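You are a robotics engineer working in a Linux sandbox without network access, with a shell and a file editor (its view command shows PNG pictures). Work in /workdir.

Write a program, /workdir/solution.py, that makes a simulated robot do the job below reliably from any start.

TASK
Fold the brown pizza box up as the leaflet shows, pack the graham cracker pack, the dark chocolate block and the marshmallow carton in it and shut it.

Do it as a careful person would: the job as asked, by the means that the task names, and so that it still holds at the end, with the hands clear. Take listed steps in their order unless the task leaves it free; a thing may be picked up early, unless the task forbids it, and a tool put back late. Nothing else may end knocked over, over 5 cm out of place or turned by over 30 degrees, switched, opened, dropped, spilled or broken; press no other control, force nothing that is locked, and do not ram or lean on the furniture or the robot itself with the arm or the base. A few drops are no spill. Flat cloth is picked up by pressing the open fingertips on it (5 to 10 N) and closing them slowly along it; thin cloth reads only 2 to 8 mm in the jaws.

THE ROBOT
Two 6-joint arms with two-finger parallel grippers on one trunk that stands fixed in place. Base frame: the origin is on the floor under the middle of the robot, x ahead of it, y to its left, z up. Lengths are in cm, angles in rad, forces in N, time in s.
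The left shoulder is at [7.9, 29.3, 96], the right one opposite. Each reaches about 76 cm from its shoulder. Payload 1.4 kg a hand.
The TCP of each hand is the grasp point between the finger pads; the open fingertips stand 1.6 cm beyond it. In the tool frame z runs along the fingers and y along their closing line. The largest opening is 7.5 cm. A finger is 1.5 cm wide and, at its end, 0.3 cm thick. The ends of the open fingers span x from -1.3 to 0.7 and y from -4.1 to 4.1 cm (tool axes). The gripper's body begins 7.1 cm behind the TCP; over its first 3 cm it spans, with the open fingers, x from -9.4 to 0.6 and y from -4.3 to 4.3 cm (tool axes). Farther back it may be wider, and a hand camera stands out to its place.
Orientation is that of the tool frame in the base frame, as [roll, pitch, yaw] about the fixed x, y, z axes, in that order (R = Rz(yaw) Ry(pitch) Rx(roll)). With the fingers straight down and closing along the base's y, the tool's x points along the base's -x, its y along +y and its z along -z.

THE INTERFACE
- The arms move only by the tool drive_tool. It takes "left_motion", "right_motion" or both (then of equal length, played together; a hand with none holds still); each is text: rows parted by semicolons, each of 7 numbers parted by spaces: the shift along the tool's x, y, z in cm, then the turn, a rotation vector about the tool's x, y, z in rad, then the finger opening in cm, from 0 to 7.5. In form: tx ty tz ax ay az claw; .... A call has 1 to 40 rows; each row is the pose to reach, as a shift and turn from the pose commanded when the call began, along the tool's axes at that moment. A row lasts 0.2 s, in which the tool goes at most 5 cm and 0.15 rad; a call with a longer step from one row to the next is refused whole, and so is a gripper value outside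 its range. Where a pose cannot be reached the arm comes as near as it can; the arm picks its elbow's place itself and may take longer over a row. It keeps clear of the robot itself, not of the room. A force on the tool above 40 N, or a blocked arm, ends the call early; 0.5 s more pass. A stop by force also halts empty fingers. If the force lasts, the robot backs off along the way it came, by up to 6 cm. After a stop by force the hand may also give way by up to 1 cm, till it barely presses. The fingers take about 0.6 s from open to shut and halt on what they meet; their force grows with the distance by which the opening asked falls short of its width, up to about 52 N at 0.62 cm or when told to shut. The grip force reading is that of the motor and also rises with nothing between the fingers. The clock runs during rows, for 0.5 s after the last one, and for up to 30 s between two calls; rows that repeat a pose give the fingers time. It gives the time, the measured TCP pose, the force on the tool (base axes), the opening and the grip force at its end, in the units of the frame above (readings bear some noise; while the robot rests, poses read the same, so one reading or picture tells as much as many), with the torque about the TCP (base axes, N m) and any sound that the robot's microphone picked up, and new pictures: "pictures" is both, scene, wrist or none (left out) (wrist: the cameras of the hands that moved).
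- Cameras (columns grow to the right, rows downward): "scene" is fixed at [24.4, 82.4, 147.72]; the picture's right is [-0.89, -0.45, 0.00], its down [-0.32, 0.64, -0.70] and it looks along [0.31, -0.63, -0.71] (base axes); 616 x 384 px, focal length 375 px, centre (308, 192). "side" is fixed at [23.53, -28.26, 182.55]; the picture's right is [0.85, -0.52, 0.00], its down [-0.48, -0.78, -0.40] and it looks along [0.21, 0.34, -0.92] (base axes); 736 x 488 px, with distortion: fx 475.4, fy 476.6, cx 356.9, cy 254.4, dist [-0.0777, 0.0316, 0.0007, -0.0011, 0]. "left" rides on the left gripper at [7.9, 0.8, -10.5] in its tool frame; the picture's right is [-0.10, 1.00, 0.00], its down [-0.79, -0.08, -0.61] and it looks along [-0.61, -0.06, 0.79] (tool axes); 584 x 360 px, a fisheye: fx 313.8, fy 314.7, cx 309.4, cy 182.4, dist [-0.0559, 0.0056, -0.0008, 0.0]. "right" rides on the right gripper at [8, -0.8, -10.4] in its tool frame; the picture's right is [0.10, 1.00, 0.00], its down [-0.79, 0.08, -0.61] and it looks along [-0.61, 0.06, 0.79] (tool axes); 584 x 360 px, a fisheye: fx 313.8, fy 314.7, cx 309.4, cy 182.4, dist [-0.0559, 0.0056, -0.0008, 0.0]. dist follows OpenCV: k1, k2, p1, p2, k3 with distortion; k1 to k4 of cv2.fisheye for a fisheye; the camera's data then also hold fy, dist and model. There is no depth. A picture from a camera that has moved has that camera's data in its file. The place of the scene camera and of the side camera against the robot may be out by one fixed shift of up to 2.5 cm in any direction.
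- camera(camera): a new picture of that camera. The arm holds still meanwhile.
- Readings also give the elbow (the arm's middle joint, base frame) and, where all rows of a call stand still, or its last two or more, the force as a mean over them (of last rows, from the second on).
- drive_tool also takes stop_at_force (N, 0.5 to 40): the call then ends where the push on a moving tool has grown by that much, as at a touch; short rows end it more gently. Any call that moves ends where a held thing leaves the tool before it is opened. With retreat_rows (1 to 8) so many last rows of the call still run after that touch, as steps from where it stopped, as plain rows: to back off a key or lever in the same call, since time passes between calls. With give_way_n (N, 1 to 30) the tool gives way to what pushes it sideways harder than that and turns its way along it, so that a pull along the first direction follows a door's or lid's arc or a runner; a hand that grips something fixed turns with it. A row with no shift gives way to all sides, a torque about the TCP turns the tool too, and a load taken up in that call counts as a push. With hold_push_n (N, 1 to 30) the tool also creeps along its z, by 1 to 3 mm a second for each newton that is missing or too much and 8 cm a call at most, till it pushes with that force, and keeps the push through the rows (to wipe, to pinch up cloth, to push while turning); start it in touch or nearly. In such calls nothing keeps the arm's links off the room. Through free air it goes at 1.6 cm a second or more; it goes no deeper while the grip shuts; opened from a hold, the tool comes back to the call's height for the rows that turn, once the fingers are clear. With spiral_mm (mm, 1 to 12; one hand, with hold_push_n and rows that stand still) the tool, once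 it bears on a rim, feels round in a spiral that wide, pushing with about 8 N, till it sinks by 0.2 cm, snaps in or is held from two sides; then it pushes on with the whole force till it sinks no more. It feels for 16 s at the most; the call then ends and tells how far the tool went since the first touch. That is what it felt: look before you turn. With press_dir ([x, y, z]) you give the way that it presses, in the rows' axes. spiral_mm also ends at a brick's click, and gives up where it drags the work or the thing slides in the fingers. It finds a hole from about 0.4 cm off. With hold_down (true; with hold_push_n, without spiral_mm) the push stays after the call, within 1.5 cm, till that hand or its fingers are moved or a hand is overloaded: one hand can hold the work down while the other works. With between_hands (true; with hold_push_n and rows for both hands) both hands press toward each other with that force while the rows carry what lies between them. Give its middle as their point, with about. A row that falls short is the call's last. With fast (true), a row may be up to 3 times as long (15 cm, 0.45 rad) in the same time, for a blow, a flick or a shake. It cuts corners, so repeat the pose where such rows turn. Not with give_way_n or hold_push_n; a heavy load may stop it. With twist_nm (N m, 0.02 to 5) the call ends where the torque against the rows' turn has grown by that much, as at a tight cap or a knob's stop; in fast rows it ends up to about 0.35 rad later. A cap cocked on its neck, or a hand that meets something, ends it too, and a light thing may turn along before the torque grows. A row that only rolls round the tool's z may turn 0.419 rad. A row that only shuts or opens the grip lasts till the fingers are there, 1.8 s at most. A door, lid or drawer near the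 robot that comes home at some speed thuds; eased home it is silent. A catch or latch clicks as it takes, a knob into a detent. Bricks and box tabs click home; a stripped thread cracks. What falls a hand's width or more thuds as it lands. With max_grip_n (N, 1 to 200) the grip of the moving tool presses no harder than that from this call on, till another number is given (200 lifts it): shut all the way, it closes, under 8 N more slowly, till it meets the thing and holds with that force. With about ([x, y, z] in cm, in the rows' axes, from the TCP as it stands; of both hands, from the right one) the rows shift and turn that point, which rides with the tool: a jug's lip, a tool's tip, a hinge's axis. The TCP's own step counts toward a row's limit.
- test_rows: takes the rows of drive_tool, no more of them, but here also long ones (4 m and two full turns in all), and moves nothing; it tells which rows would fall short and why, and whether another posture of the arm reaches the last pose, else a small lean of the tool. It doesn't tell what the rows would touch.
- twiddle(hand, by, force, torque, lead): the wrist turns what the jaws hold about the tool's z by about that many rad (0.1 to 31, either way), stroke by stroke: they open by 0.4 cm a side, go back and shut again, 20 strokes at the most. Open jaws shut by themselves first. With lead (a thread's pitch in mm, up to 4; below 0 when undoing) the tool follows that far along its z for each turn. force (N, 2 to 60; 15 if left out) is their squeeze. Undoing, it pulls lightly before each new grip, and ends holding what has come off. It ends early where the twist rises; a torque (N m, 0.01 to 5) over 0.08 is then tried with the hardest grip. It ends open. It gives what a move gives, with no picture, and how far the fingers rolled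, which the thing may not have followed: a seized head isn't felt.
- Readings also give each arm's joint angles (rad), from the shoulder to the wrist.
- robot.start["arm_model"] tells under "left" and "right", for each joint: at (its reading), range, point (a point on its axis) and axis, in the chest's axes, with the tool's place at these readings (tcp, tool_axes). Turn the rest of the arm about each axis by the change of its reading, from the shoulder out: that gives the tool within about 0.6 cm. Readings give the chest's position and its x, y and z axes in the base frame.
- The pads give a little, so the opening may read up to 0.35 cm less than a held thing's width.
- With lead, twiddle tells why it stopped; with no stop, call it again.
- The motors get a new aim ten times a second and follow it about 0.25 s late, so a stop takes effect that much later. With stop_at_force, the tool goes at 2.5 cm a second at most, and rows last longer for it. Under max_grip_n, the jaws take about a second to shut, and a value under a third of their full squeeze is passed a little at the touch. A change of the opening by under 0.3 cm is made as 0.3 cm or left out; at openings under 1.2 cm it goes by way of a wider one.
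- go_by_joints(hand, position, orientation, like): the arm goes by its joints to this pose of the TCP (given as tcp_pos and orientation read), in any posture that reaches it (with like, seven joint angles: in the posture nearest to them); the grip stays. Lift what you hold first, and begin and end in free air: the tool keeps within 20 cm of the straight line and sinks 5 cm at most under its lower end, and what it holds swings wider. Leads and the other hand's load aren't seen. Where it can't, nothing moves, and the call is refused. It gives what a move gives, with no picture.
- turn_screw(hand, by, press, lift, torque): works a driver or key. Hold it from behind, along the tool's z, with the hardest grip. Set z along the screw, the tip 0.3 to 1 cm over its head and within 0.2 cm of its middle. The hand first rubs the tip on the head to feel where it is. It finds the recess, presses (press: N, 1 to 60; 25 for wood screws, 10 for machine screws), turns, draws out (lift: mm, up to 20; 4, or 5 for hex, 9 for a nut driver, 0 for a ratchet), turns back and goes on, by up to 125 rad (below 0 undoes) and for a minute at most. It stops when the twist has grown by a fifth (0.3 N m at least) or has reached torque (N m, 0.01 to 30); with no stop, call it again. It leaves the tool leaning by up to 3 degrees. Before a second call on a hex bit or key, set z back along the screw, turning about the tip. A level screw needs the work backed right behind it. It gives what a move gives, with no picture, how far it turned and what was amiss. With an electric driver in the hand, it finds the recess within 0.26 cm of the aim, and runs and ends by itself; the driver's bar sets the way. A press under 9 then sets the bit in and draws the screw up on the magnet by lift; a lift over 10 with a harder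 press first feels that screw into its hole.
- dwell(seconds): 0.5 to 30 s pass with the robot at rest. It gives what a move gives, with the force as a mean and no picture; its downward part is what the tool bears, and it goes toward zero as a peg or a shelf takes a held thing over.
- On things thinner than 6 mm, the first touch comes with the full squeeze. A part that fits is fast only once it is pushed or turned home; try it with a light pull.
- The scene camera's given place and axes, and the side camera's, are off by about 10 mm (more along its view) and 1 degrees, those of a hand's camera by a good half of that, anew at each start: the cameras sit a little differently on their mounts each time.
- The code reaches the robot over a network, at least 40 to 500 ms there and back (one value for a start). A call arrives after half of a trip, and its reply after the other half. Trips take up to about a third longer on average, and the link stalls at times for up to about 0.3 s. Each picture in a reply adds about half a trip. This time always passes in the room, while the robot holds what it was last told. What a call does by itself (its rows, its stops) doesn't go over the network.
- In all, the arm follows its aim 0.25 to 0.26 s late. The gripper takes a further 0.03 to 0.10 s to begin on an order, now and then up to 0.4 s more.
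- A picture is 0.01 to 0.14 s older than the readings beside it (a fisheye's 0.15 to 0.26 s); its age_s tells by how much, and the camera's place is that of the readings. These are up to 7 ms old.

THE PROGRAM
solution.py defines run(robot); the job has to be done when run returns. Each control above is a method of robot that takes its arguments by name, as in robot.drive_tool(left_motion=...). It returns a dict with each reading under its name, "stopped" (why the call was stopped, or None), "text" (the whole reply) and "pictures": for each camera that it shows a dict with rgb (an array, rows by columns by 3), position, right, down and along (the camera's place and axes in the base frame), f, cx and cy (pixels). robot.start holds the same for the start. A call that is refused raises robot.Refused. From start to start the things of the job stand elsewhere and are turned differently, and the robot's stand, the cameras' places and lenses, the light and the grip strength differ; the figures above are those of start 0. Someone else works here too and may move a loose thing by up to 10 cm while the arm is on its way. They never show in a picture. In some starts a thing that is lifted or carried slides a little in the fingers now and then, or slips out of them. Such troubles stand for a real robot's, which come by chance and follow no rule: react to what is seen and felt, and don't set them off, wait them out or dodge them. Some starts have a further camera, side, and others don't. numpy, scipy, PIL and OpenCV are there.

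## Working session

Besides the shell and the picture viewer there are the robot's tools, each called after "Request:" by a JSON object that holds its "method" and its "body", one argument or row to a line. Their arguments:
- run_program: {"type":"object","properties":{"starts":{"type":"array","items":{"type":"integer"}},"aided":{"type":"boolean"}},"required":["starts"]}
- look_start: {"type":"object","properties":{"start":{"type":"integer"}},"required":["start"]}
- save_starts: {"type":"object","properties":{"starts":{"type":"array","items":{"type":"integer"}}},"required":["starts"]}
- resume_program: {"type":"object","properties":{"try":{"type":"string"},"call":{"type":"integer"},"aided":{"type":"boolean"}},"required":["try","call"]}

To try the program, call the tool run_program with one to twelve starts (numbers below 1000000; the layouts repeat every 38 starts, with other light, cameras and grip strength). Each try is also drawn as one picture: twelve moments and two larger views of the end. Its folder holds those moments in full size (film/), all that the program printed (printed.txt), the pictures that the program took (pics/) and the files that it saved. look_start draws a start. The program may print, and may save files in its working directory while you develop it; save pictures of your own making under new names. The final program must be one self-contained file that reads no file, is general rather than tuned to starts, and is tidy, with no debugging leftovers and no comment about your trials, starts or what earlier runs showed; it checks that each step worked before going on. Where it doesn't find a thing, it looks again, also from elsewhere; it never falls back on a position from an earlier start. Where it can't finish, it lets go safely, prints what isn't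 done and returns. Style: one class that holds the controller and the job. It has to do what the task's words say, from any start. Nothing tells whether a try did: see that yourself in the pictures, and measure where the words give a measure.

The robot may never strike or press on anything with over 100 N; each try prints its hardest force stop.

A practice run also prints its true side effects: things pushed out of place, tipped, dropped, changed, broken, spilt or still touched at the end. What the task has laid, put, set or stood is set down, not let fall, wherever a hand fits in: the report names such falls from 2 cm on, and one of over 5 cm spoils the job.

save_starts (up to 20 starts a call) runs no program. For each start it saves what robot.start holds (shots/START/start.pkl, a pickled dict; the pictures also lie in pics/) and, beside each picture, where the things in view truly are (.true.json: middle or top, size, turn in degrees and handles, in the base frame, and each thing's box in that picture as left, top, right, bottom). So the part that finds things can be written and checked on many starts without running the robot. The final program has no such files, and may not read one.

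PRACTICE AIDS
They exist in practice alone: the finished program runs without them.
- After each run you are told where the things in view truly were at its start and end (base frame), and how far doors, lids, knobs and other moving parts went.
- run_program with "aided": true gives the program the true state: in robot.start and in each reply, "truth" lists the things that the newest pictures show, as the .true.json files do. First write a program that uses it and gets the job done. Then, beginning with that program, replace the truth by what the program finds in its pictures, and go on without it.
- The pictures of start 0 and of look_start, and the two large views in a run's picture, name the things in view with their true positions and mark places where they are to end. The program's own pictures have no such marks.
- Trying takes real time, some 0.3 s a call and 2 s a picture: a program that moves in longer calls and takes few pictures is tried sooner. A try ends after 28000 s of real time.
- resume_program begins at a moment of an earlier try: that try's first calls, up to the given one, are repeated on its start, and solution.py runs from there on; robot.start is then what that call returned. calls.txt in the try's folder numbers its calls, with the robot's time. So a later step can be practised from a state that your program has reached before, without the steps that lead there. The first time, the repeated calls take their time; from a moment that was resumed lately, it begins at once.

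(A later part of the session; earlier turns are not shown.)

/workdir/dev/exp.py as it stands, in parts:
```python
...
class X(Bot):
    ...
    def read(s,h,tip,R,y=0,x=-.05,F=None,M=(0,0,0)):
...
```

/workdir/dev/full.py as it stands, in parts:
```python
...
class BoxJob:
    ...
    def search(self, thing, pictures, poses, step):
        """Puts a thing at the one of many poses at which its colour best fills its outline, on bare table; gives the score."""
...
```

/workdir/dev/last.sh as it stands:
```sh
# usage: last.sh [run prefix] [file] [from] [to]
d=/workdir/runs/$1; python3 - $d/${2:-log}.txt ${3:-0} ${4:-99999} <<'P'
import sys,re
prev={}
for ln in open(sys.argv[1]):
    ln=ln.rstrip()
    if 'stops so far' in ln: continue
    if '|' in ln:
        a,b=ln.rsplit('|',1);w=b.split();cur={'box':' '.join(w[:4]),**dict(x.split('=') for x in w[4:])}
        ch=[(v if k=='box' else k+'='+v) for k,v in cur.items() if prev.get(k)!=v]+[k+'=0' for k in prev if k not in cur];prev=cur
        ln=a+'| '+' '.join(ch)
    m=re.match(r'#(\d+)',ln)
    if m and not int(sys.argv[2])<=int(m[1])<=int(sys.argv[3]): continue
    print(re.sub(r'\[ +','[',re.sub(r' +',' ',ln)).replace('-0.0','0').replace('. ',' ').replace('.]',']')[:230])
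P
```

View /workdir/runs/081_start36/film.png

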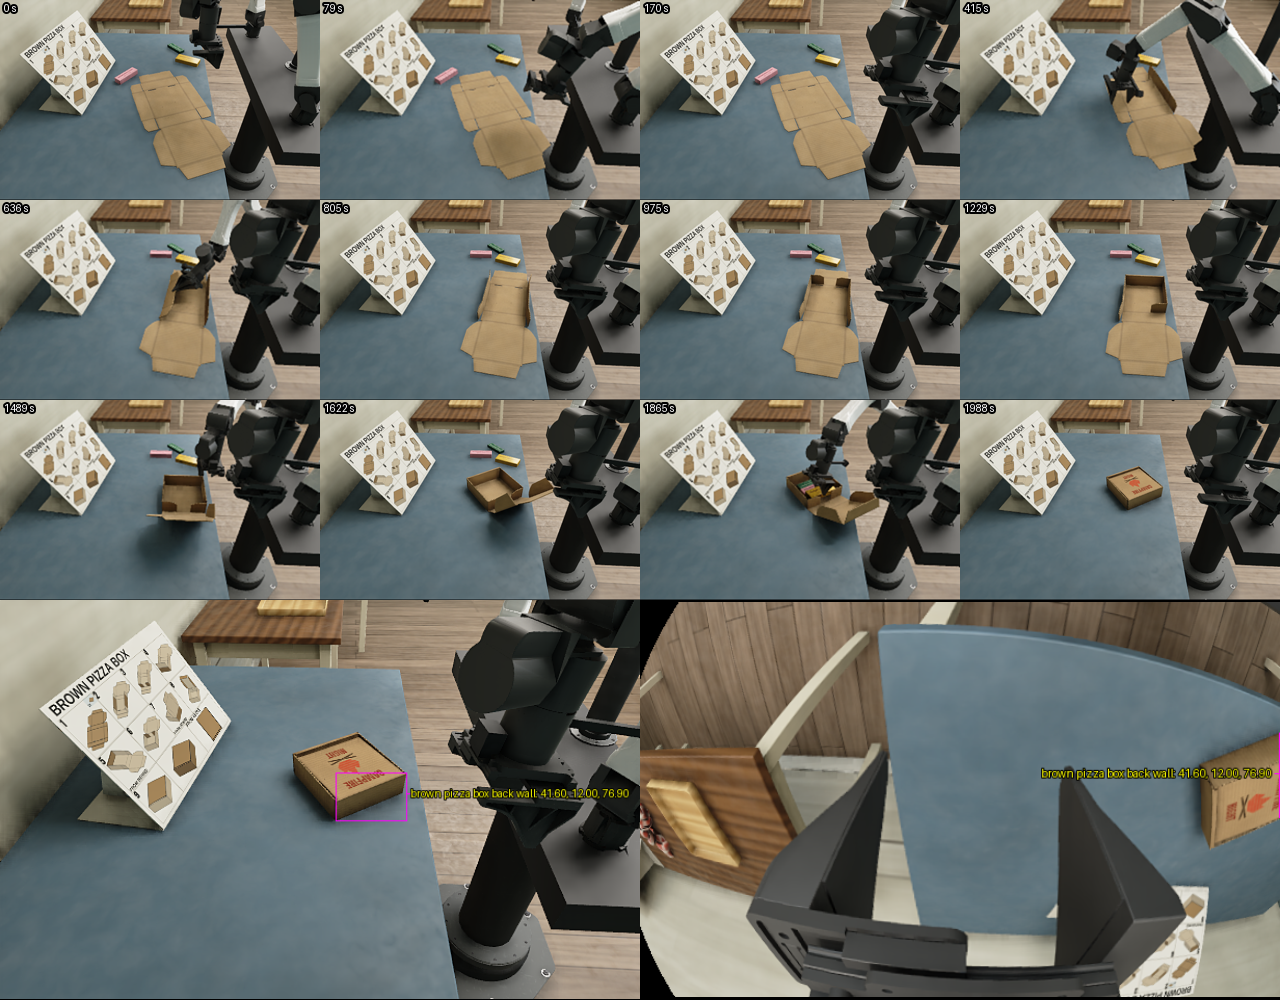

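```bash
cd /workdir; grep -A3 "slide \(mc\|dcb\|gcp\)" runs/*/log.txt | cut -c1-190; cat dev/dryall.sh; cat dev/dry.py 2>/dev/null | head -80; ls dev
```

```text
runs/076_start14/log.txt:#67 slide dcb [ 42.  -25.    0.4] right t=143/122
runs/076_start14/log.txt-#75   sought dcb [ 40.  -28.5   0.4] [40.2, -27.8, 74.8] 25.0 0
runs/076_start14/log.txt:#75 slide dcb [ 36.  -28.    0.4] right t=163/139
runs/076_start14/log.txt-#83   sought dcb [ 35.3 -28.3   0.4] [35.7, -27.3, 74.8] 25.0 0
runs/076_start14/log.txt-#83 carry gcp c1 r t=182/154
runs/076_start14/log.txt-#95   sought gcp [ 48.1 -19.1   0. ] [48.6, -18.6, 75.1] -180.0 0
--
runs/076_start15/log.txt:#42 slide dcb [ 44.  -31.    1.5] right t=90/76
runs/076_start15/log.txt-#50   sought dcb [ 38.8 -33.4   1.5] [38.0, -32.7, 74.8] -96.0 0
runs/076_start15/log.txt-#50 carry mc c0 r t=112/94
runs/076_start15/log.txt-#62   sought mc [ 50.  -24.6   0. ] [49.3, -24.5, 75.3] -180.0 0
--
runs/077_start3/log.txt:#55 slide mc [ 46. -25.  -0.] right t=130/195
runs/077_start3/log.txt-#65   sought mc [ 37.6 -29.8   0. ] [37.9, -30.0, 75.3] -179.0 0
runs/077_start3/log.txt-#65 carry gcp c1 r t=153/231
runs/077_start3/log.txt-#77   sought gcp [ 39.6 -21.9  -0. ] [39.8, -22.4, 75.1] 0.0 0
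--
runs/077_start3/log.txt:#635 slide dcb [ 46. -34.   0.] right t=1753/2414
runs/077_start3/log.txt-#645   sought dcb [ 47.  -34.2   0. ] [46.8, -34.7, 74.8] 0.0 0
runs/077_start3/log.txt-#645 carry dcb c0 r t=1775/2438
runs/077_start3/log.txt-#656   located dcb[-0.5 -3.6  1.1] t0 e[-0.0 0.4 -0.3] nbe+4 lf+3 [103, 40]
--
runs/081_start17/log.txt:#42 slide gcp [ 52.  -19.    1.7] right t=87/88
runs/081_start17/log.txt-#52   sought gcp [ 50.6 -20.    1.7] [50.2, -20.2, 75.1] -80.0 0
runs/081_start17/log.txt-#52 carry gcp c1 r t=108/110
runs/081_start17/log.txt-#64   sought gcp [ 49.8 -18.8   0. ] [49.4, -19.0, 75.1] 180.0 0
--
runs/081_start36/log.txt:#59 slide mc [ 52.  -28.    0.9] right t=146/137
runs/081_start36/log.txt-#65   >> stopped in row 10 (right hand): the force on the tool passed its limit at 50 N (the readings are from after the stop); the commanded pose is now the measure
runs/081_start36/log.txt-#65   TROUBLE the right arm stopped: stopped in row 10 (right hand): the force on the tool passed its limit at 50 N (the readings are from after the stop); the comma
runs/081_start36/log.txt-#71   sought mc [68.9 -5.7  0.9] [69.8, -5.2, 75.3] -126.0 0
cd /workdir; export OMP_NUM_THREADS=1; echo "$@" | tr ' ' '\n' | xargs -P 2 -n 1 python3 dev/dry.py
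import sys,os;sys.path.insert(0,'/workdir/dev')
from full import *
import pickle,time
from cam import truth,start
np.set_printoptions(precision=1,suppress=True,linewidth=200)
AB={n:''.join(w[0] for w in n.split()) for n in [*PANELS,*SNACKS,'box']};AB['far wing']='fW';AB['near wing']='nW'
class Dry(BoxJob):
    def __init__(s,n):
        class F: start=start(n)
        BoxJob.__init__(s,F);s.n=n;s.out=[];s.worst=9
    def survey(s):
        T=truth(s.n);pics=list(s.cameras.values());s.find_table(pics);s.choose_parking()
        s.find('box',pics);off=s.box[:2]-T['brown pizza box']['centre'][:2];s.top=s.top-off
        assert s.find('leaflet',pics);v=s.value('leaflet')-np.r_[off,0];s.state[:]=0;s.assume('leaflet',v);s.assume('table',74)
        for n in('box',*SNACKS):
            t=T.get({'box':'brown pizza box'}.get(n,n))
            if t: s.assume(n,[*t['centre'][:2],np.radians(t['yaw'])])
            else: s.assume(n,[35,-30,0]);s.out+=['?'+AB[n]]
        s.found={'leaflet',*SNACKS};s.park(*HANDS);s.out+=['@%.0f,%.0f,%.1f'%tuple(s.box)]
    def call(s,*a,**k): pass
    def take_bearing(s,h): s.aim[h]=chain(h,s.joints(h))[:2]
    def leading(s,h,q,l): return q
    def press(s,h,pivot,R,order,gap,finger,*a,**k): s.move(h,pivot,np.array(R),gap,at=pad(gap,-finger));s.readings[h+'_finger_gap']=gap-.2
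    def drive(s,h,q,gaps,speed,**k):
        if len(q)>1 and np.abs(np.diff(q,axis=0)).max()>1.5: s.out+=['JUMP']
        s.readings[h+'_joint angles']=np.insert(q[-1],2,0);s.take_bearing(h);s.gap[h]=s.readings[h+'_finger_gap']=np.ravel(gaps)[-1]
        o=OTHER[h];a=s.apart(s.balls(h,q,s.gap[h]),s.balls(o,s.joints(o),s.gap[o])).min()
        if a<-1.5: s.out+=['HIT%.1f:%s'%(a,sys._getframe(2).f_code.co_name)]
    def hover(s,h,tip,R,gap,at=TIP,thing=0): s.travel(h,s.joints_for(h,np.array(tip,float),R,at),gap)
    def overview(s): s.park(*HANDS)
    def observe(s,g=({},)):
        for n,a in g[0].items(): s.assume(n,a)
        s.overview()
    def seek(s,n,p): s.found.add(n)
    def check_grip(s,*a): pass
    def seat_tabs(s,*a): BoxJob.seat_tabs(s,*a);s.locked={'front wall':90}
    def pinch(s,h,tips,R,gaps=0,force=0,finger=0): s.move(h,tips,R,0)
    def locate(s,*N):
      for n in N:
        if n not in s.found:
            o,R=s.box_frame();s.assume(n,[*(o+R[:,1]*SNACKS[n][1][2])[:2],s.box[2]]);s.found.add(n);s.packed.add(n)
    def slide(s,t,g,*a):
        s.out+=['[%s%s>%.0f,%.0f,%.1f]'%('' if t=='box' else AB[t],'' if t=='box' else '%.0f,%.0f'%tuple(s.value(t)[:2]),*g)];BoxJob.slide(s,t,g,*a)
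    def carry(s,n,h,g,l,way):
        if len(way)==2:
            o,R=s.box_frame();p=o+R@way[-1];A=R@l@g.T;goal=[*p[:2],np.arctan2(A[1,0],A[0,0])]
            s.out+=['{%s%.0f,%.0f>%.0f,%.0f}'%(AB[n],*s.value(n)[:2],*p[:2])]
        BoxJob.carry(s,n,h,g,l,way)
        if len(way)==2: s.assume(n,goal)
    def arrange(s,t,planner,ideal):
        r=BoxJob.arrange(s,t,planner,ideal);s.cost=planner()[0];return r
    def attempt(s,action,*a):
        if action.__name__!='slide' and getattr(s,'cost',0)>7: s.out+=['%s:%s=%.0f'%(action.__name__[:5],AB[a[0]],s.cost)]
        try: action(*a)
        except RuntimeError as e:
            import traceback
            s.out+=['!%s:%s %s %s'%(action.__name__,AB[a[0]],e,[f.lineno for f in traceback.extract_tb(e.__traceback__)[1:3]])]
            for h in HANDS: s.readings[h+'_joint angles']=np.insert(s.parked[h],2,0);s.take_bearing(h)
            s.busy.clear()
    def release(s): pass
if __name__=='__main__':
  for n in map(int,sys.argv[1:]):
    t0=time.time();d=Dry(n);import io,contextlib;f=io.StringIO()
    with contextlib.redirect_stdout(f): d.work()
    d.out+=[f.getvalue()[:110].strip()];print(n,'%.0fs'%(time.time()-t0),*d.out,flush=True)
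__pycache__
aid.py
body.pkl
build.sh
cal37.pkl
cam.py
dry.py
dryall.sh
e1.py
e20.py
e21.py
e22.py
e23.py
e24.py
e25.py
e26.py
e27.py
e28.py
ed.py
exp.py
exp0.py
full.py
geom.py
kin.py
last.sh
lib.py
maps0.pkl
maps1.pkl
mont.py
old_full.py
pairs.pkl
rect.py
rp.py
stiff.pkl
summ.py
sweep37.pkl
t1.py
t10.py
t11.py
t12.py
t13.py
t14.py
t15.py
t2.py
t20.py
t21.py
t22.py
t23.py
t24.py
t25.py
t26.py
t27.py
t28.py
t29.py
t3.py
t30.py
t31.py
t32.py
t33.py
t34.py
t35.py
t36.py
t37.py
t38.py
t39.py
t4.py
t40.py
t41.py
t42.py
t43.py
t44.py
t45.py
t46.py
t47.py
t48.py
t49.py
t5.py
t50.py
t51.py
t52.py
t53.py
t54.py
t55.py
t56.py
t57.py
t58.py
t6.py
t60.py
t61.py
t62.py
t63.py
t64.py
t7.py
t8.py
t9.py
vis.py
x37.pkl
```

```bash
cd /workdir; bash dev/last.sh 081_start31 moves 395 545 | grep -v "glance\|hold_down" | cut -c1-150 | grep -A70 "lock_front iw c" | head -75
```

```text
#434 lock_front iw c2 r t=1132/1467
#443 r lock_front [0 -16.3 7 ] at [-0.2 -16.3 6.5] F -2 -1 1 g6.97 | 
#444 r shove [0 -7.9 9.2] at [-0.2 -8.8 8.4] F 0 -3 1 g6.97 | nfe=90 ffe=90 fw=90 wt=5 iw=16
#445 r shove [0 -5.6 8.2] at [-0.2 -7.3 7.6] F -3 -7 5 g6.94 | fs=83 nfe=111 ffe=109 fw=92 wt=25 iw=28
#446 r shove [0 -5.1 7.3] at [-0.2 -6.5 6.3] F -1 -5 7 g6.97 | nfe=112 wt=58
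#447 r shove [0 -5.1 6.4] at [-0.2 -6.5 6.2] F -3 -4 10 g6.97 | fs=84 wt=59
#448 r lock_front [0 -5.4 5.2] at [-0.1 -6.4 6.3] F -2 -5 14 g4.96 | wt=61
#449 r lock_front [0 -6 4.1] at [-0.1 -6.3 6.3] F -1 -5 15 g4.00 | ns=85 fs=85 wt=62 iw=29
#450 r lock_front [0 -9.3 1 ] at [-0.3 -9.5 5.2] F -3 -6 16 g3.32 | ns=86 fs=86 wt=63
#451 r lock_front [0 -9.3 1 ] at [-0.3 -9.5 6.3] F -3 -5 18 g2.98 | fw=91 wt=65
#452 r lock_front [0 -9.3 1 ] at [-0.1 -8.6 6.2] F 2 3 16 g0.00 | ns=88 fs=88 nfe=109 ffe=110 wt=75 iw=18
#453 r lock_front [0 -9.3 1 ] at [-0 -8.7 6.1] F 3 3 15 g0.00 | 
#454 r lock_front [0 -8.8 1 ] at [-0.1 -8 6.2] F 0 0 15 g0.00 | 
#455 r lock_front [0 -8.8 1 ] at [-0.1 -8 6.2] F 0 0 15 g0.00 | 
#456 r lock_front [0 -8.8 0.8] at [-0 -7.9 6.2] F -2 -2 26 g0.00 L9/0.13 | fs=89 nfe=110 ffe=111 wt=79 iw=14
#457 r lock_front [0 -8.8 2.6] at [-0.1 -7.5 6 ] F -3 -2 9 g1.36 | ns=89 fs=90 nfe=100 ffe=104 fw=88 wt=84
#458 r lock_front [0 -8.8 2.6] at [-0.1 -8.1 6 ] F -1 -1 9 g0.00 | ns=88 fs=89 nfe=97 ffe=103 fw=90 wt=83
#459 r lock_front [0 -8.8 0.8] at [0 -7.9 6 ] F -3 -2 25 g0.00 L9/0.12 | ns=90 fs=91 fw=91 wt=87 iw=18
#460 r lock_front [0 -8.8 2.6] at [-0 -7.6 5.9] F -3 -1 10 g1.33 | ns=89 nfe=90 ffe=96 fw=87 wt=90
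#461 r lock_front [0 -8.8 2.6] at [-0 -7.9 5.8] F 1 1 9 g0.00 | fs=90 nfe=91 fw=90 wt=89
#462 r lock_front [0 -8.8 0.8] at [0.1 -6.3 0.5] F 3 6 8 g0.00 | ns=90 nfe=90 ffe=90 wt=97 iw=62
#463 r lock_front [0 -8.8 10 ] at [-0.2 -8.7 9.7] F -4 -3 -1 g4.00 | 42.6 8.5 y7 t0 ns=85 fs=84 nfe=86 ffe=88 fw=52 wt=57 iw=34
#464 l withdraw [-2.9 2.8 9 ] at [-3.1 2.7 8.7] F 0 0 -3 g0.00 | 
#473 seen e[-1.3 -0.3 -0.8] ffe+4 wt-11 iw+12 | 
#473 lock_front iw c3 r t=1233/1657
#482 r lock_front [0 -9.3 7.8] at [-0.1 -9.4 7.9] F -3 -1 1 g6.94 | 
#483 r shove [0 -7.9 9.3] at [-0.4 -8.2 8.3] F 0 1 -1 g6.94 | fw=55
#484 r shove [0 -5.7 8.3] at [-0.4 -6.3 7.5] F -2 -1 1 g6.94 | fw=63 wt=64 iw=36
#485 r shove [0 -5.1 7.4] at [-0.4 -5.6 6.8] F -3 -2 2 g6.94 | ffe=93 fw=68 wt=67 iw=37
#486 r shove [0 -5.1 6.4] at [-0.2 -5.3 6.5] F -1 0 6 g6.97 | nfe=91 ffe=100 fw=73 wt=66 iw=38
#487 r lock_front [0 -5.3 5.2] at [-0.2 -5.7 5.2] F -2 -2 10 g5.05 | ns=90 fs=92 nfe=89 ffe=99 wt=52 iw=68
#488 r lock_front [0 -6 4.1] at [-0.1 -6.2 5.1] F -2 -3 12 g4.34 | ns=89 fw=77 wt=24 iw=97
#489 r lock_front [0 -9.3 1 ] at [-0.3 -9.3 4.1] F -4 -7 16 g3.69 | ns=88 fw=83 wt=-2 iw=123
#490 r lock_front [0 -9.3 1 ] at [-0.4 -9.2 4.4] F -2 -4 13 g3.38 | ns=87 nfe=90 fw=89 wt=1 iw=126
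#491 r lock_front [0 -9.3 1 ] at [-0.4 -8.5 4.3] F 0 -1 10 g2.48 | nfe=91 ffe=97 fw=91 wt=3 iw=131
#492 r lock_front [0 -9.3 1 ] at [-0.3 -9.5 4.4] F 0 0 9 g0.84 | ns=88 fs=91 nfe=90 ffe=90 wt=50 iw=126
#493 r lock_front [0 -8.8 1 ] at [-0.3 -8.8 4.3] F -1 0 10 g0.81 | wt=55 iw=124
#494 r lock_front [0 -8.8 1 ] at [-0.3 -8.9 4.3] F -2 -3 9 g0.90 | fw=90 wt=57 iw=120
#495 r lock_front [0 -8.8 0.8] at [0.1 -8.8 0.8] F -3 -1 11 g0.90 | wt=61 iw=118
#496 r lock_front [0 -8.8 2.6] at [-0.4 -8.9 1.6] F 1 1 -2 g1.12 | fs=88 wt=56 iw=120
#497 r lock_front [0 -8.8 2.6] at [-0.5 -8.9 1.6] F 2 2 0 g0.90 | wt=60
#498 r lock_front [0 -8.8 0.8] at [-0.3 -8.9 0.5] F 0 2 11 g0.93 | wt=61 iw=118
#499 r lock_front [0 -8.8 2.6] at [-0.5 -8.9 1.6] F 0 2 -3 g1.30 | wt=56 iw=119
#500 r lock_front [0 -8.8 2.6] at [-0.5 -9 1.6] F 1 1 -3 g0.90 | wt=60 iw=120
#501 r lock_front [0 -8.8 0.8] at [-0.3 -8.9 0.9] F 2 2 11 g0.93 | wt=61 iw=118
#502 r lock_front [0 -8.8 10 ] at [-0.3 -8.8 9.4] F -1 -1 -1 g4.03 | ns=85 fs=84 nfe=86 ffe=88 fw=52 wt=27 iw=74
#503 l withdraw [-3.1 2.9 9 ] at [-3.2 3.1 8.7] F 0 -1 -4 g0.00 | 
#512 seen e[-1.3 -0.3 -0.7] ffe+5 wt+18 iw-18 | 
#512 lock_front iw c5 r t=1335/1919
#521 r lock_front [0 -9.2 7.3] at [-0.1 -9.3 7.6] F -3 -2 1 g7.01 | 
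#522 r shove [0 -8 9.3] at [-0.7 -8.2 8.3] F 3 0 -1 g7.01 | 
#523 r shove [0 -5.7 8.4] at [-0.7 -6.3 7.3] F 0 -2 2 g7.01 | 
#524 r shove [0 -5.2 7.5] at [-0.4 -5.7 6.6] F -2 -1 1 g7.01 | 
#525 r shove [0 -5.1 6.5] at [-0.2 -5.6 5.7] F -1 -1 2 g7.01 | 
#526 r lock_front [0 -5.3 5.3] at [-1.1 -7.3 3 ] F -1 -1 6 g5.21 | fw=37 wt=19 iw=93
#527 r lock_front [0 -5.9 4.1] at [-1.2 -7.7 2.5] F -1 -2 8 g5.15 | fw=38 iw=95
#528 r lock_front [0 -9.3 1 ] at [-1.4 -11 1 ] F -6 -5 9 g5.15 | ns=86 fs=86 nfe=100 ffe=103 fw=50 wt=24 iw=96
#529 r lock_front [0 -9.3 1 ] at [-1.5 -10.6 1.6] F -6 -6 9 g5.12 | ns=92 fs=92 nfe=120 ffe=124 fw=66 wt=22
#530 r lock_front [0 -9.3 1 ] at [-1.5 -9.9 1.4] F -1 2 4 g5.12 | nfe=118
#531 r lock_front [0 -9.3 1 ] at [-1.6 -10 1.2] F 1 0 3 g5.12 | ns=90 fs=90 nfe=103 ffe=109 fw=60 wt=24
#532 r lock_front [0 -8.8 1 ] at [-1.5 -9.4 1.2] F 0 1 4 g5.12 | 
#533 r lock_front [0 -8.8 1 ] at [-1.5 -9.5 1.2] F -1 0 3 g5.18 | nfe=101 ffe=107 wt=25 iw=95
#534 r lock_front [0 -8.8 0.8] at [-0.8 -9.2 0.6] F 2 0 11 g5.12 | nfe=100 ffe=105 wt=27 iw=93
#535 r lock_front [0 -8.8 2.6] at [-0.9 -9.2 1.3] F 1 2 -3 g5.12 | ns=85 fs=84 nfe=86 ffe=89 fw=63 wt=24 iw=85
#536 r lock_front [0 -8.8 2.6] at [-0.9 -9.2 1.4] F 0 0 -2 g5.08 | iw=84
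#537 >> stopped in row 22 (right hand): the held thing left the tool; the commanded pose is now the measured one
#537 r lock_front [0 -8.8 0.8] at [-0.5 -9.8 0.6] F -1 0 -1 g4.93 | 42.8 8.7 y7 t0 ffe=84 fw=56 wt=29 iw=82
#537 TROUBLE the right arm stopped: stopped in row 22 (right hand): the held thing left the tool; the commanded pose is now the measured one ['lock_fr
#539 r release [-0.5 -9.8 0.8] at [-0.6 -9.9 0.6] F 2 2 0 g4.93 | 42.7 8.6 y7 t0
#540 r release at [-0.7 -10 0.7] F 2 1 1 g7.44 | 42.7 8.7 y7 t0 fw=52 wt=27 iw=74
#541 r withdraw [-0.7 -10 8.6] at [-0.9 -10.1 8.1] F 5 4 -1 g7.44 | 
#542 l release at [-0.3 5.1 1.6] F 2 0 4 g2.45 | 42.9 8.7 y7 t0 fs=83
#543 l withdraw [-0.3 5.1 9.2] at [-0.4 5.2 7.8] F 4 0 -2 g2.45 | 
```

```bash
cd /workdir; for s in 32 17 4; do echo == $s; bash dev/last.sh 081_start$s moves | grep -A22 "lock_front iw c" | grep -v "glance\|hold_down" | cut -c1-150 | head -19; done
```

```text
== 32
#387 lock_front iw c1 r t=973/1291
#396 r lock_front [0 -16.6 7.2] at [-0.3 -16.7 7 ] F 1 0 -1 g7.00 | 
#397 r shove [0 -7.9 9.2] at [-0.3 -8.7 8.3] F -2 -2 1 g6.99 | nfe=90 ffe=90 fw=90 wt=5 iw=14
#398 r shove [0 -5.6 8.2] at [-0.2 -7.2 7.6] F -2 -6 3 g6.99 | nfe=97 ffe=93 fw=91 wt=28 iw=26
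#399 r shove [0 -5.1 7.3] at [-0.2 -6.5 6.2] F -4 -6 5 g7.00 | nfe=100 ffe=98 wt=62
#400 r shove [0 -5.1 6.4] at [-0.2 -6.4 6 ] F 0 -4 10 g7.00 | fs=86 wt=67
#401 r lock_front [0 -5.4 5.2] at [-0.1 -6.1 3.9] F 0 0 4 g4.87 | ns=90 fs=90 nfe=93 ffe=93 fw=90 wt=98 iw=31
#402 r lock_front [0 -6 4.1] at [-0 -6.3 3.2] F -2 0 5 g4.00 | nfe=92 ffe=92 iw=41
#403 r lock_front [0 -9.3 1 ] at [-0.2 -9.4 0.6] F -1 0 3 g3.05 | nfe=91 ffe=91 iw=57
#404 r lock_front [0 -9.3 1 ] at [-0.4 -9.4 0.5] F -1 -2 3 g3.07 | nfe=90 ffe=90 wt=97 iw=60
#405 r lock_front [0 -9.3 1 ] at [-0.3 -9.5 0.5] F -3 -4 -2 g0.90 | 37.5 8.2 y9 t0 wt=68 iw=112
#406 r lock_front [0 -9.3 1 ] at [-0.3 -9.4 0.4] F 2 2 -2 g0.83 | wt=66 iw=114
#407 r lock_front [0 -8.8 1 ] at [-0.2 -8.9 0.4] F 3 1 -2 g0.83 | 
#408 r lock_front [0 -8.8 1 ] at [-0.3 -8.9 0.3] F 2 1 -1 g0.91 | 
#409 >> heard: click, click
#409 r lock_front [0 -8.8 0.8] at [-0.1 -8.9 0.5] F 1 1 10 g0.92 | wt=80 iw=100
#410 r lock_front [0 -8.8 10 ] at [-0.2 -9 9.5] F -6 -6 0 g4.00 | iw=99
#411 l withdraw [-2.6 3.2 9 ] at [-2.8 3.2 8.9] F 2 -1 -2 g0.00 | 37.4 8.2 y9 t0
== 17
#446 lock_front iw c1 r t=1174/1520
#455 r lock_front [0 -16.4 7.4] at [-0.1 -16.5 7.2] F -1 0 0 g6.94 | 
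#456 r shove [0 -7.9 9.2] at [-0.2 -8.5 8.8] F -3 -3 0 g6.94 | nfe=90 ffe=90 fw=90 wt=4 iw=15
#457 r shove [0 -5.6 8.2] at [-0.3 -7 7.6] F -1 -5 5 g6.94 | ffe=91 wt=30 iw=29
#458 r shove [0 -5.1 7.3] at [-0.1 -6.2 6.3] F 0 -3 6 g6.94 | ns=88 ffe=93 wt=60
#459 r shove [0 -5.1 6.4] at [-0.1 -6.1 5.2] F 0 -2 6 g6.98 | ns=89 fs=88 ffe=94 wt=83 iw=28
#460 r lock_front [0 -5.4 5.2] at [-0.2 -6.2 3.9] F 0 1 6 g4.95 | ns=90 fs=90 ffe=90 fw=88 wt=97 iw=34
#461 r lock_front [0 -6 4.1] at [-0.1 -6.4 3 ] F 0 2 5 g4.02 | iw=46
#462 r lock_front [0 -9.3 1 ] at [-0.4 -9.4 0.6] F -1 0 3 g3.08 | fw=89 iw=58
#463 r lock_front [0 -9.3 1 ] at [-0.6 -9.4 0.5] F -1 -3 3 g3.08 | fw=90 iw=60
#464 r lock_front [0 -9.3 1 ] at [-0.5 -9.4 0.6] F -2 -4 -1 g0.90 | 39.1 7.6 y-1 t0 wt=68 iw=112
#465 r lock_front [0 -9.3 1 ] at [-0.3 -9.5 0.4] F 0 2 -2 g0.82 | 39.0 7.6 y-1 t0
#466 r lock_front [0 -8.8 1 ] at [-0.3 -8.9 0.4] F 1 1 -2 g0.82 | 
#467 r lock_front [0 -8.8 1 ] at [-0.2 -8.9 0.5] F 1 2 -2 g0.94 | 
#468 r lock_front [0 -8.8 0.8] at [-0.1 -8.8 0.5] F -3 -1 10 g0.94 | wt=78 iw=102
#469 r lock_front [0 -8.8 2.6] at [-0.2 -8.8 2.5] F -1 -1 -2 g1.25 | iw=101
#470 r lock_front [0 -8.8 2.6] at [-0.1 -8.8 2.4] F 2 2 -1 g0.94 | wt=79 iw=102
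#471 >> heard: click, click
== 4
#382 lock_front iw c2 r t=1074/1404
#391 r lock_front [0 -16.4 7.2] at [-0.2 -16.6 7 ] F -3 0 0 g7.01 | 
#392 r shove [0 -7.9 9.2] at [-0.2 -8.7 8.5] F -2 -2 1 g7.01 | nfe=90 ffe=90 fw=90 wt=4 iw=14
#393 r shove [0 -5.6 8.2] at [-0.2 -7.1 7.6] F 1 -3 3 g7.01 | nfe=91 ffe=91 wt=30 iw=28
#394 r shove [0 -5.1 7.3] at [-0.1 -6.4 6.2] F -1 -4 5 g7.01 | nfe=93 ffe=94 fw=91 wt=62 iw=27
#395 r shove [0 -5.1 6.4] at [-0.1 -6.3 5.4] F 2 -2 6 g7.04 | ns=88 fs=88 nfe=94 ffe=95 wt=77 iw=28
#396 r lock_front [0 -5.4 5.2] at [-0.1 -6.2 4.1] F 1 0 7 g4.90 | ns=90 fs=90 nfe=92 ffe=92 fw=90 wt=97 iw=31
#397 r lock_front [0 -6 4.1] at [-0.1 -6.4 3.1] F 0 1 5 g4.03 | nfe=91 ffe=91 iw=44
#398 r lock_front [0 -9.3 1 ] at [-0.4 -9.4 0.6] F -3 -2 3 g3.13 | nfe=90 ffe=90 iw=57
#399 r lock_front [0 -9.3 1 ] at [-0.6 -9.5 0.6] F -3 -3 3 g2.85 | wt=94 iw=66
#400 r lock_front [0 -9.3 1 ] at [-0.5 -9.5 0.6] F 2 -1 -3 g0.90 | 43.8 6.3 y2 t0 wt=69 iw=111
#401 r lock_front [0 -9.3 1 ] at [-0.4 -9.5 0.5] F 1 0 -2 g0.84 | wt=68 iw=112
#402 r lock_front [0 -8.8 1 ] at [-0.4 -8.9 0.5] F 2 2 -3 g0.84 | 
#403 r lock_front [0 -8.8 1 ] at [-0.4 -9 0.5] F 2 2 -1 g0.93 | wt=69 iw=111
#404 r lock_front [0 -8.8 0.8] at [-0.3 -9 0.5] F 4 3 9 g0.93 | wt=79 iw=101
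#405 r lock_front [0 -8.8 2.6] at [-0.1 -9 2.2] F 0 -1 -1 g1.24 | iw=100
#406 r lock_front [0 -8.8 2.6] at [-0.1 -8.9 2.3] F 3 2 1 g0.93 | wt=80 iw=101
#407 >> heard: click, click
```

```bash
cd /workdir; python3 - <<'P'
import glob,re,collections
C=collections.defaultdict(list)
for f in sorted(glob.glob('runs/07[67]*/log.txt')+glob.glob('runs/08*/log.txt')):
    c=collections.Counter()
    for ln in open(f):
        w=ln.split()
        if ' t=' in ln and 'END' not in ln and w[1] not in('slide','carry'): c[w[1]+' '+w[2]]+=1
    for k,v in c.items(): C[k].append(v)
for k,v in C.items(): print(k,v)
P
bash dev/last.sh 081_start36 moves 145 216 | grep -v "glance" | cut -c1-140
```

```text
start_flap ns [1, 1, 1, 1, 1, 1, 1, 1, 1, 1, 2, 1, 1, 1, 1]
raise_flap ns [1, 1, 1, 1, 1, 1, 1, 1, 1, 1, 1, 1, 1, 1, 1]
start_flap fs [1, 1, 1, 1, 1, 2, 2, 5, 3, 2, 1, 1, 3, 2, 1]
raise_flap fs [1, 1, 1, 1, 1, 1, 1, 1, 1, 1, 1, 1, 1, 1, 1]
crease ns [1, 1, 5, 1, 1, 1, 1, 1, 1, 1, 1, 1, 1, 1, 1]
crease fs [1, 1, 1, 1, 1, 1, 1, 1, 1, 1, 1]
start_flap iw [1, 1, 1, 1, 1, 1, 1, 1, 1, 1, 1, 1, 1, 1]
fold_ear nfe [1, 1, 1, 1, 1, 1, 1, 1, 1, 1, 1, 1, 1, 1]
fold_ear ffe [5, 1, 1, 1, 1, 1, 1, 1, 1, 1, 1, 1, 1, 1]
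roll_front fw [1, 1, 1, 1, 1, 1, 1, 1, 1, 1, 1, 1, 1]
lock_front iw [1, 1, 1, 1, 1, 1, 1, 2, 4, 1, 1, 1, 1]
fold_ear nbe [1, 1, 1, 1, 1, 1, 1, 1, 1, 1, 1]
fold_ear fbe [1, 1, 1, 1, 1, 1, 1, 1, 1, 1]
start_flap lf [1, 1, 1, 1, 1, 1, 1, 1, 1, 1]
raise_lid bw [1, 1, 1, 1, 1, 1, 1, 1, 1, 1]
twist nW [1, 1, 1, 1, 1, 2, 1, 1, 1, 1]
twist fW [1, 1, 1, 1, 1, 1, 1, 2, 1, 2]
twist lf [2, 1, 1, 1, 1, 1, 1, 1, 1, 2]
shut_lid l [1, 1, 1, 1, 1, 1, 1, 1, 1]
#145 seen e[-1.0 -0.8 0.1] dcb[0.1 -0.9]-0 | 
#145 start_flap fs c2 l t=384/508
#149 l start_flap [7.5 4 1.4] at [7.4 4 1.4] F 0 0 1 g7.49 | 
#150 l start_flap [7.5 4 -0 ] at [7.6 4 0.3] F 0 0 0 g7.49 | 
#151 l start_flap at [11.3 4.6 0.4] F -2 -1 29 g7.49 L10/0.15 | 
#152 l start_flap at [11.1 4.6 0.4] F 4 -1 29 g6.68 L10/0.16 | 43.0 6.1 y18 t0
#153 l start_flap at [10.3 4.2 1.7] F 3 -2 14 g4.72 L9/0.26 | 43.1 6.1 y18 t0 ns=82 fs=4
#154 l start_flap at [9 4.1 0.7] F 4 -3 17 g1.23 L9/0.25 | 43.2 6.2 y18 t0
#155 l start_flap at [11.8 4.7 1.7] F -1 1 -1 g7.46 | 
#156 l start_flap [7.7 4 7.4] at [7.8 4.2 7.1] F -1 1 -2 g7.46 | 
#163 seen e[-1.0 -0.8 0.3] ns-3 dcb[0.1 -0.9]0 | 
#163 start_flap fs c5 l t=432/563
#167 l start_flap [7.5 4 1.5] at [7.6 4.1 1.6] F 1 0 0 g7.46 | 
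#168 l start_flap [7.5 4 0.1] at [7.6 4 0.5] F 0 1 4 g7.46 | 
#169 l start_flap at [11.7 4.1 0.5] F -1 -1 26 g7.46 L11/0.23 | 
#170 l start_flap at [11.2 3.9 0.5] F 2 -1 27 g6.33 L11/0.24 | 43.4 6.3 y18 t0
#171 l start_flap at [10.5 3.7 1.5] F 5 -2 9 g3.85 L8/0.25 | 43.1 6.2 y18 t0 fs=7
#172 l start_flap at [9.3 4 0.7] F 3 -3 15 g0.00 L8/0.24 | 43.3 6.2 y18 t0 fs=6
#173 l start_flap at [12 4 2] F -1 1 0 g7.49 | 42.6 6.1 y18 t0 fs=5
#174 l start_flap [7.9 3.9 7.5] at [7.9 4.2 7.2] F 3 -1 -2 g7.49 | 
#181 seen e[-1.0 -0.8 -0.2] dcb[0.1 -0.9]1 | 
#181 start_flap fs c3 l t=477/612
#185 l start_flap [7.5 4 1.3] at [7.3 3.8 1.6] F 7 -3 0 g7.49 | 
#186 l start_flap [7.5 4 -0.1] at [7.5 3.7 0.2] F 1 -1 2 g7.49 | 
#187 l start_flap at [11.3 3.7 0.3] F -5 2 29 g7.49 L10/0.11 | 42.7 6.1 y18 t0
#188 l start_flap at [10.9 3.6 0.3] F 0 0 29 g6.54 L10/0.12 | 42.8 6.1 y18 t0
#189 l start_flap at [10.6 3.2 1.6] F 3 4 16 g4.69 L10/0.28 | 42.2 5.9 y18 t0 fs=11
#190 l start_flap at [9.2 3.9 0.6] F -2 -2 18 g1.12 L9/0.24 | 42.3 5.9 y18 t0 fs=9
#191 l start_flap at [11.6 3.9 1.6] F -2 3 0 g7.46 | 42.0 5.8 y17 t0 fs=8
#192 l start_flap [7.5 3.6 7.3] at [7.7 3.9 6.9] F 1 1 -4 g7.46 | 
#199 seen e[-1.0 -0.8 0.6] dcb[0.1 -0.9]1 | 
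#199 slide b [40 8 -0.1] left t=527/673
#203 l take_wall [-9.6 0 3 ] at [-9.7 -0.1 3.2] F 0 -1 0 g4.48 | 
#204 l take_wall [-8.8 0 3 ] at [-8.7 -0.2 3.1] F 1 -2 0 g0.21 | 41.9 5.8 y18 t0 ns=87
#205 l take_wall [-8.7 -0.2 3.1] at [-8.8 -0.3 3.1] F -2 4 0 g0.21 | 41.9 5.7 y18 t0 ns=88
#206 l slide [-7.9 7 3.1] at [-7.8 6.7 3.1] F 4 -5 -1 g0.21 | 41.1 8.7 y-8 t0 fs=9
#207 l leave_wall [-8.8 0 3 ] at [-8.6 -0.2 3.1] F 1 -1 0 g0.21 | 41.0 8.7 y-8 t0
#208 l leave_wall [-8.8 0 3 ] at [-8.8 -0.1 2.9] F 0 0 0 g4.51 | ns=83
#209 l leave_wall [-8.8 0 10 ] at [-9 -0 9.7] F 0 0 -2 g4.51 | 
#216 seen e[-1.2 -0.7 -0.2] dcb[0.3 -0.9]1 | 
#216 raise_flap fs c6 r t=572/721
```

```bash
cd /workdir; cat > dev/t65.py <<'P'
import glob,re,sys
for f in sorted(glob.glob('runs/07[67]*/moves.txt')+glob.glob('runs/08*/moves.txt')):
    L=open(f).read().split('\n')
    for i,ln in enumerate(L):
        w=ln.split()
        if len(w)>2 and w[1]=='start_flap' and w[2] in sys.argv[1:]:
            M=[l for l in L[i+1:i+14] if re.match(r'#\d+ [lr] start_flap',l)][:8]
            if len(M)<7: print(f[5:-10],ln,'short');continue
            def g(l):
                at=re.search(r'at \[(.*?)\]',l)[1].split();F=re.search(r'F (\S+) (\S+) (\S+) g(\S+) (\S*)',l);a=re.search(r' %s=(\S+)'%w[2],l);b=l.split('|')[1].split()
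                return at,F.groups(),a[1] if a else '0',b
            G=[g(l) for l in M]
            print(f[5:-10].replace('_start',':').ljust(7),w[2],w[3],w[4],'box',*G[0][3][:3],'y',G[1][0][1],'|',' | '.join('x%s z%s F%s g%s %s a%s'%(x[0][0],x[0][2],x[1][2],x[1][3][:3],x[1][4][1:],x[2]) for x in G[3:5]),'->',G[7][2])
P
python3 dev/t65.py fs; python3 dev/t65.py ns
```

```text
Traceback (most recent call last):
  File "/workdir/dev/t65.py", line 13, in <module>
    print(f[5:-10].replace('_start',':').ljust(7),w[2],w[3],w[4],'box',*G[0][3][:3],'y',G[1][0][1],'|',' | '.join('x%s z%s F%s g%s %s a%s'%(x[0][0],x[0][2],x[1][2],x[1][3][:3],x[1][4][1:],x[2]) for x in G[3:5]),'->',G[7][2])
                                                                                                                                                                                                                        ~^^^
IndexError: list index out of range
Traceback (most recent call last):
  File "/workdir/dev/t65.py", line 13, in <module>
    print(f[5:-10].replace('_start',':').ljust(7),w[2],w[3],w[4],'box',*G[0][3][:3],'y',G[1][0][1],'|',' | '.join('x%s z%s F%s g%s %s a%s'%(x[0][0],x[0][2],x[1][2],x[1][3][:3],x[1][4][1:],x[2]) for x in G[3:5]),'->',G[7][2])
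                                                                                                                                                                                                                        ~^^^
IndexError: list index out of range
```

```bash
cd /workdir; sed -i 's/G\[7\]\[2\]/G[-1][2]/' dev/t65.py; python3 dev/t65.py fs; python3 dev/t65.py ns
```

```text
076:0   fs c1 l box 41.4 9.5 y19 y 4.3 | x10.9 z2.1 F20 g6.0 10/0.29 a32 | x11. z1.8 F24 g6.0 11/0.31 a24 -> 12
076:1   fs c5 l box 41.1 8.5 y13 y 3.2 | x10.1 z1.7 F18 g4.5 9/0.27 a7 | x8.8 z0.8 F22 g0.7 9/0.22 a7 -> 7
076:14  fs c0 l box 40.9 8.7 y25 y 3.9 | x10.7 z2. F23 g6.3 10/0.28 a33 | x10.9 z1.6 F25 g6.4 10/0.28 a24 -> 13
076:15  fs c1 l box 39.5 7.5 y9 y 4. | x9.8 z1.3 F15 g2.8 9/0.25 a11 | x8.5 z0.6 F20 g0.0 8/0.24 a11 -> 11
077:24  fs c0 l box 41.8 9.8 y28 y 3.8 | x11. z0.4 F32 g6.5 10/0.04 a0 | x10.9 z1.8 F20 g5.8 10/0.29 a32 -> 12
077:3   fs c4 l box 43.4 11.0 y6 y 3.9 | x11.2 z0.7 F29 g6.5 11/0.17 a0 | x10.1 z1.6 F10 g3.5 8/0.24 a2 -> 2
077:3   fs c5 l box 43.7 11.1 y6 y 3.9 | x11.1 z0.6 F28 g6.6 11/0.20 a3 | x10.7 z1.7 F12 g4.5 8/0.26 a8 -> 8
077:4   fs c3 l box 43.5 6.1 y18 y 3.9 | x11.2 z0.6 F29 g6.6 11/0.19 a0 | x10.2 z1.8 F15 g4.3 9/0.26 a6 -> 6
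077:4   fs c6 l box 43.9 6.3 y18 y 4. | x11. z0.6 F29 g7.2 11/0.15 a6 | x11. z2.2 F13 g5.9 9/0.29 a34 -> 10
081:17  fs c5 l box 41.5 11.2 y-13 y 3.8 | x11.3 z0.5 F27 g6.2 11/0.18 a0 | x10. z1.2 F9 g2.9 8/0.23 a2 -> 2
081:17  fs c5 l box 41.6 11.1 y-13 y 4. | x11.2 z0.5 F25 g6.4 11/0.24 a2 | x10.7 z1.6 F10 g3.9 8/0.25 a5 -> 5
081:17  fs c5 l box 41.6 11.3 y-13 y 4. | x11.3 z0.4 F28 g6.3 11/0.20 a6 | x10.1 z1.1 F8 g1.9 7/0.23 a7 -> 6
081:17  fs c5 l box 41.5 11.3 y-13 y 4.1 | x11.2 z0.5 F27 g6.4 11/0.18 a6 | x10.8 z1.6 F11 g4.1 8/0.25 a7 -> 6
081:17  fs c3 l box 40.1 7.7 y-1 y 3.9 | x11. z0.3 F29 g6.3 10/0.15 a6 | x10.6 z1.6 F11 g4.4 9/0.27 a9 -> 9
081:22  fs c5 r box 39.7 8.7 y-22 y -3.7 | x10.9 z0.5 F23 g6.4 11/0.26 a0 | x9.5 z1.6 F16 g3.9 9/0.25 a0 -> 0
081:22  fs c5 r box 39.9 8.4 y-22 y -3.9 | x10.8 z0.5 F22 g6.7 11/0.29 a0 | x9.4 z1.6 F11 g3.8 9/0.25 a0 -> 0
081:22  fs c3 l box 41.1 11.3 y1 y 4. | x10.7 z0.5 F32 g6.3 10/0.09 a0 | x10.4 z2. F13 g4.2 9/0.27 a8 -> 8
081:29  fs c4 l box 38.4 11.4 y-17 y -4.3 | x11.2 z0.3 F28 g6.5 11/0.17 a0 | x10.9 z1.6 F11 g4.7 9/0.27 a6 -> 6
081:29  fs c6 l box 38.3 11.4 y-18 y -0.1 | x11.2 z0.5 F27 g6.9 11/0.24 a7 | x11. z1.7 F11 g4.6 9/0.27 a12 -> 9
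081:31  fs c4 l box 42.6 8.5 y24 y 3.9 | x11. z1. F32 g6.3 11/0.14 a0 | x11. z2.6 F20 g5.8 11/0.29 a30 -> 12
081:32  fs c6 l box 36.5 8.3 y1 y -0.2 | x11. z0.7 F29 g6.5 11/0.16 a0 | x11.3 z2.2 F19 g6.0 10/0.29 a32 -> 12
081:36  fs c2 l box 42.9 6.0 y18 y 4. | x11.1 z0.4 F29 g6.6 10/0.16 a1 | x10.3 z1.7 F14 g4.7 9/0.26 a4 -> 4
081:36  fs c5 l box 43.2 6.2 y18 y 4. | x11.2 z0.5 F27 g6.3 11/0.24 a4 | x10.5 z1.5 F9 g3.8 8/0.25 a7 -> 5
081:36  fs c3 l box 42.6 6.1 y18 y 3.7 | x10.9 z0.3 F29 g6.5 10/0.12 a5 | x10.6 z1.6 F16 g4.6 10/0.28 a11 -> 8
081:4   fs c3 l box 43.6 6.1 y17 y 3.9 | x11.1 z0.7 F28 g6.6 11/0.19 a1 | x10.4 z1.9 F12 g4.8 9/0.26 a6 -> 6
081:4   fs c6 l box 43.9 6.3 y17 y 4.1 | x11. z0.6 F30 g7.1 11/0.15 a6 | x11. z2.2 F15 g5.9 9/0.29 a34 -> 10
081:5   fs c6 l box 41.3 7.7 y-14 y 4. | x11.3 z0.5 F24 g6.2 11/0.25 a1 | x10.7 z1.7 F9 g4.4 8/0.25 a6 -> 6
076:0   ns c0 l box 53.1 22.7 y26 y 0.4 | x-10.8 z2.3 F26 g6.1 9/0.20 a32 | x-11. z1.8 F28 g6.1 8/0.13 a23 -> 12
076:1   ns c2 l box 33.6 8.8 y9 y -4.2 | x-10.5 z2.4 F25 g6.4 10/0.29 a34 | x-10.8 z1.9 F29 g6.5 9/0.25 a25 -> 13
076:14  ns c0 l box 52.0 26.2 y34 y 0.1 | x-10.7 z2.2 F26 g6.4 9/0.18 a34 | x-10.7 z1.7 F30 g6.5 8/0.11 a24 -> 13
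076:15  ns c0 l box 53.4 18.1 y16 y 4.1 | x-10.8 z2.1 F25 g6.5 8/0.17 a33 | x-10.9 z1.6 F27 g6.6 7/0.09 a23 -> 12
077:24  ns c0 l box 46.1 24.6 y33 y -0.2 | x-11. z-0.1 F30 g6.6  a0 | x-10.8 z1.9 F24 g6.2 8/0.22 a33 -> 13
077:3   ns c0 l box 50.6 20.5 y10 y -0.1 | x-10.9 z0.1 F31 g6.7 9/0.29 a0 | x-10.6 z2.1 F26 g6.1 9/0.20 a10 -> 10
077:4   ns c0 l box 51.6 10.8 y21 y 3.9 | x-10.7 z0.2 F31 g6.8 10/0.27 a0 | x-10.6 z2.2 F26 g6.4 8/0.15 a33 -> 13
081:17  ns c1 l box 41.7 10.8 y-13 y 4. | x-11. z-0. F29 g6.7 8/0.28 a0 | x-10.9 z2.1 F25 g6.2 8/0.25 a32 -> 13
081:22  ns c0 l box 37.7 25.7 y-26 y 0. | x-11.1 z0.1 F32 g6.8  a0 | x-11. z2.1 F24 g6.4 8/0.29 a34 -> 13
081:29  ns c0 r box 38.7 9.6 y-11 y -3.9 | x-10.9 z0.2 F30 g6.6 10/0.23 a0 | x-10.7 z2.2 F25 g6.3 9/0.14 a32 -> 12
081_start31 #104 start_flap ns c3 l t=238/261 short
081:31  ns c2 l box 33.4 16.4 y21 y -4.1 | x-11.2 z1.7 F36 g6.8 8/0.22 a0 | x-10.6 z3.7 F31 g6.5 9/0.27 a34 -> 14
081:32  ns c0 l box 39.5 8.1 y5 y -0.2 | x-11.1 z-0.1 F30 g6.4  a0 | x-10.9 z2. F26 g6.2 8/0.23 a33 -> 12
081:36  ns c0 l box 49.0 10.1 y21 y -0.2 | x-10.8 z-0.1 F30 g6.5 10/0.25 a0 | x-10.6 z2. F25 g6.0 9/0.14 a32 -> 13
081:4   ns c0 l box 51.6 10.8 y21 y 4. | x-10.8 z0.1 F32 g6.7 10/0.28 a0 | x-10.7 z2.2 F25 g6.3 8/0.16 a33 -> 13
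081:5   ns cinf l box 49.2 10.8 y-11 y 3.9 | x-10.8 z0.1 F27 g6.7 9/0.29 a0 | x-10.7 z2.1 F25 g6.3 8/0.22 a34 -> 13
```

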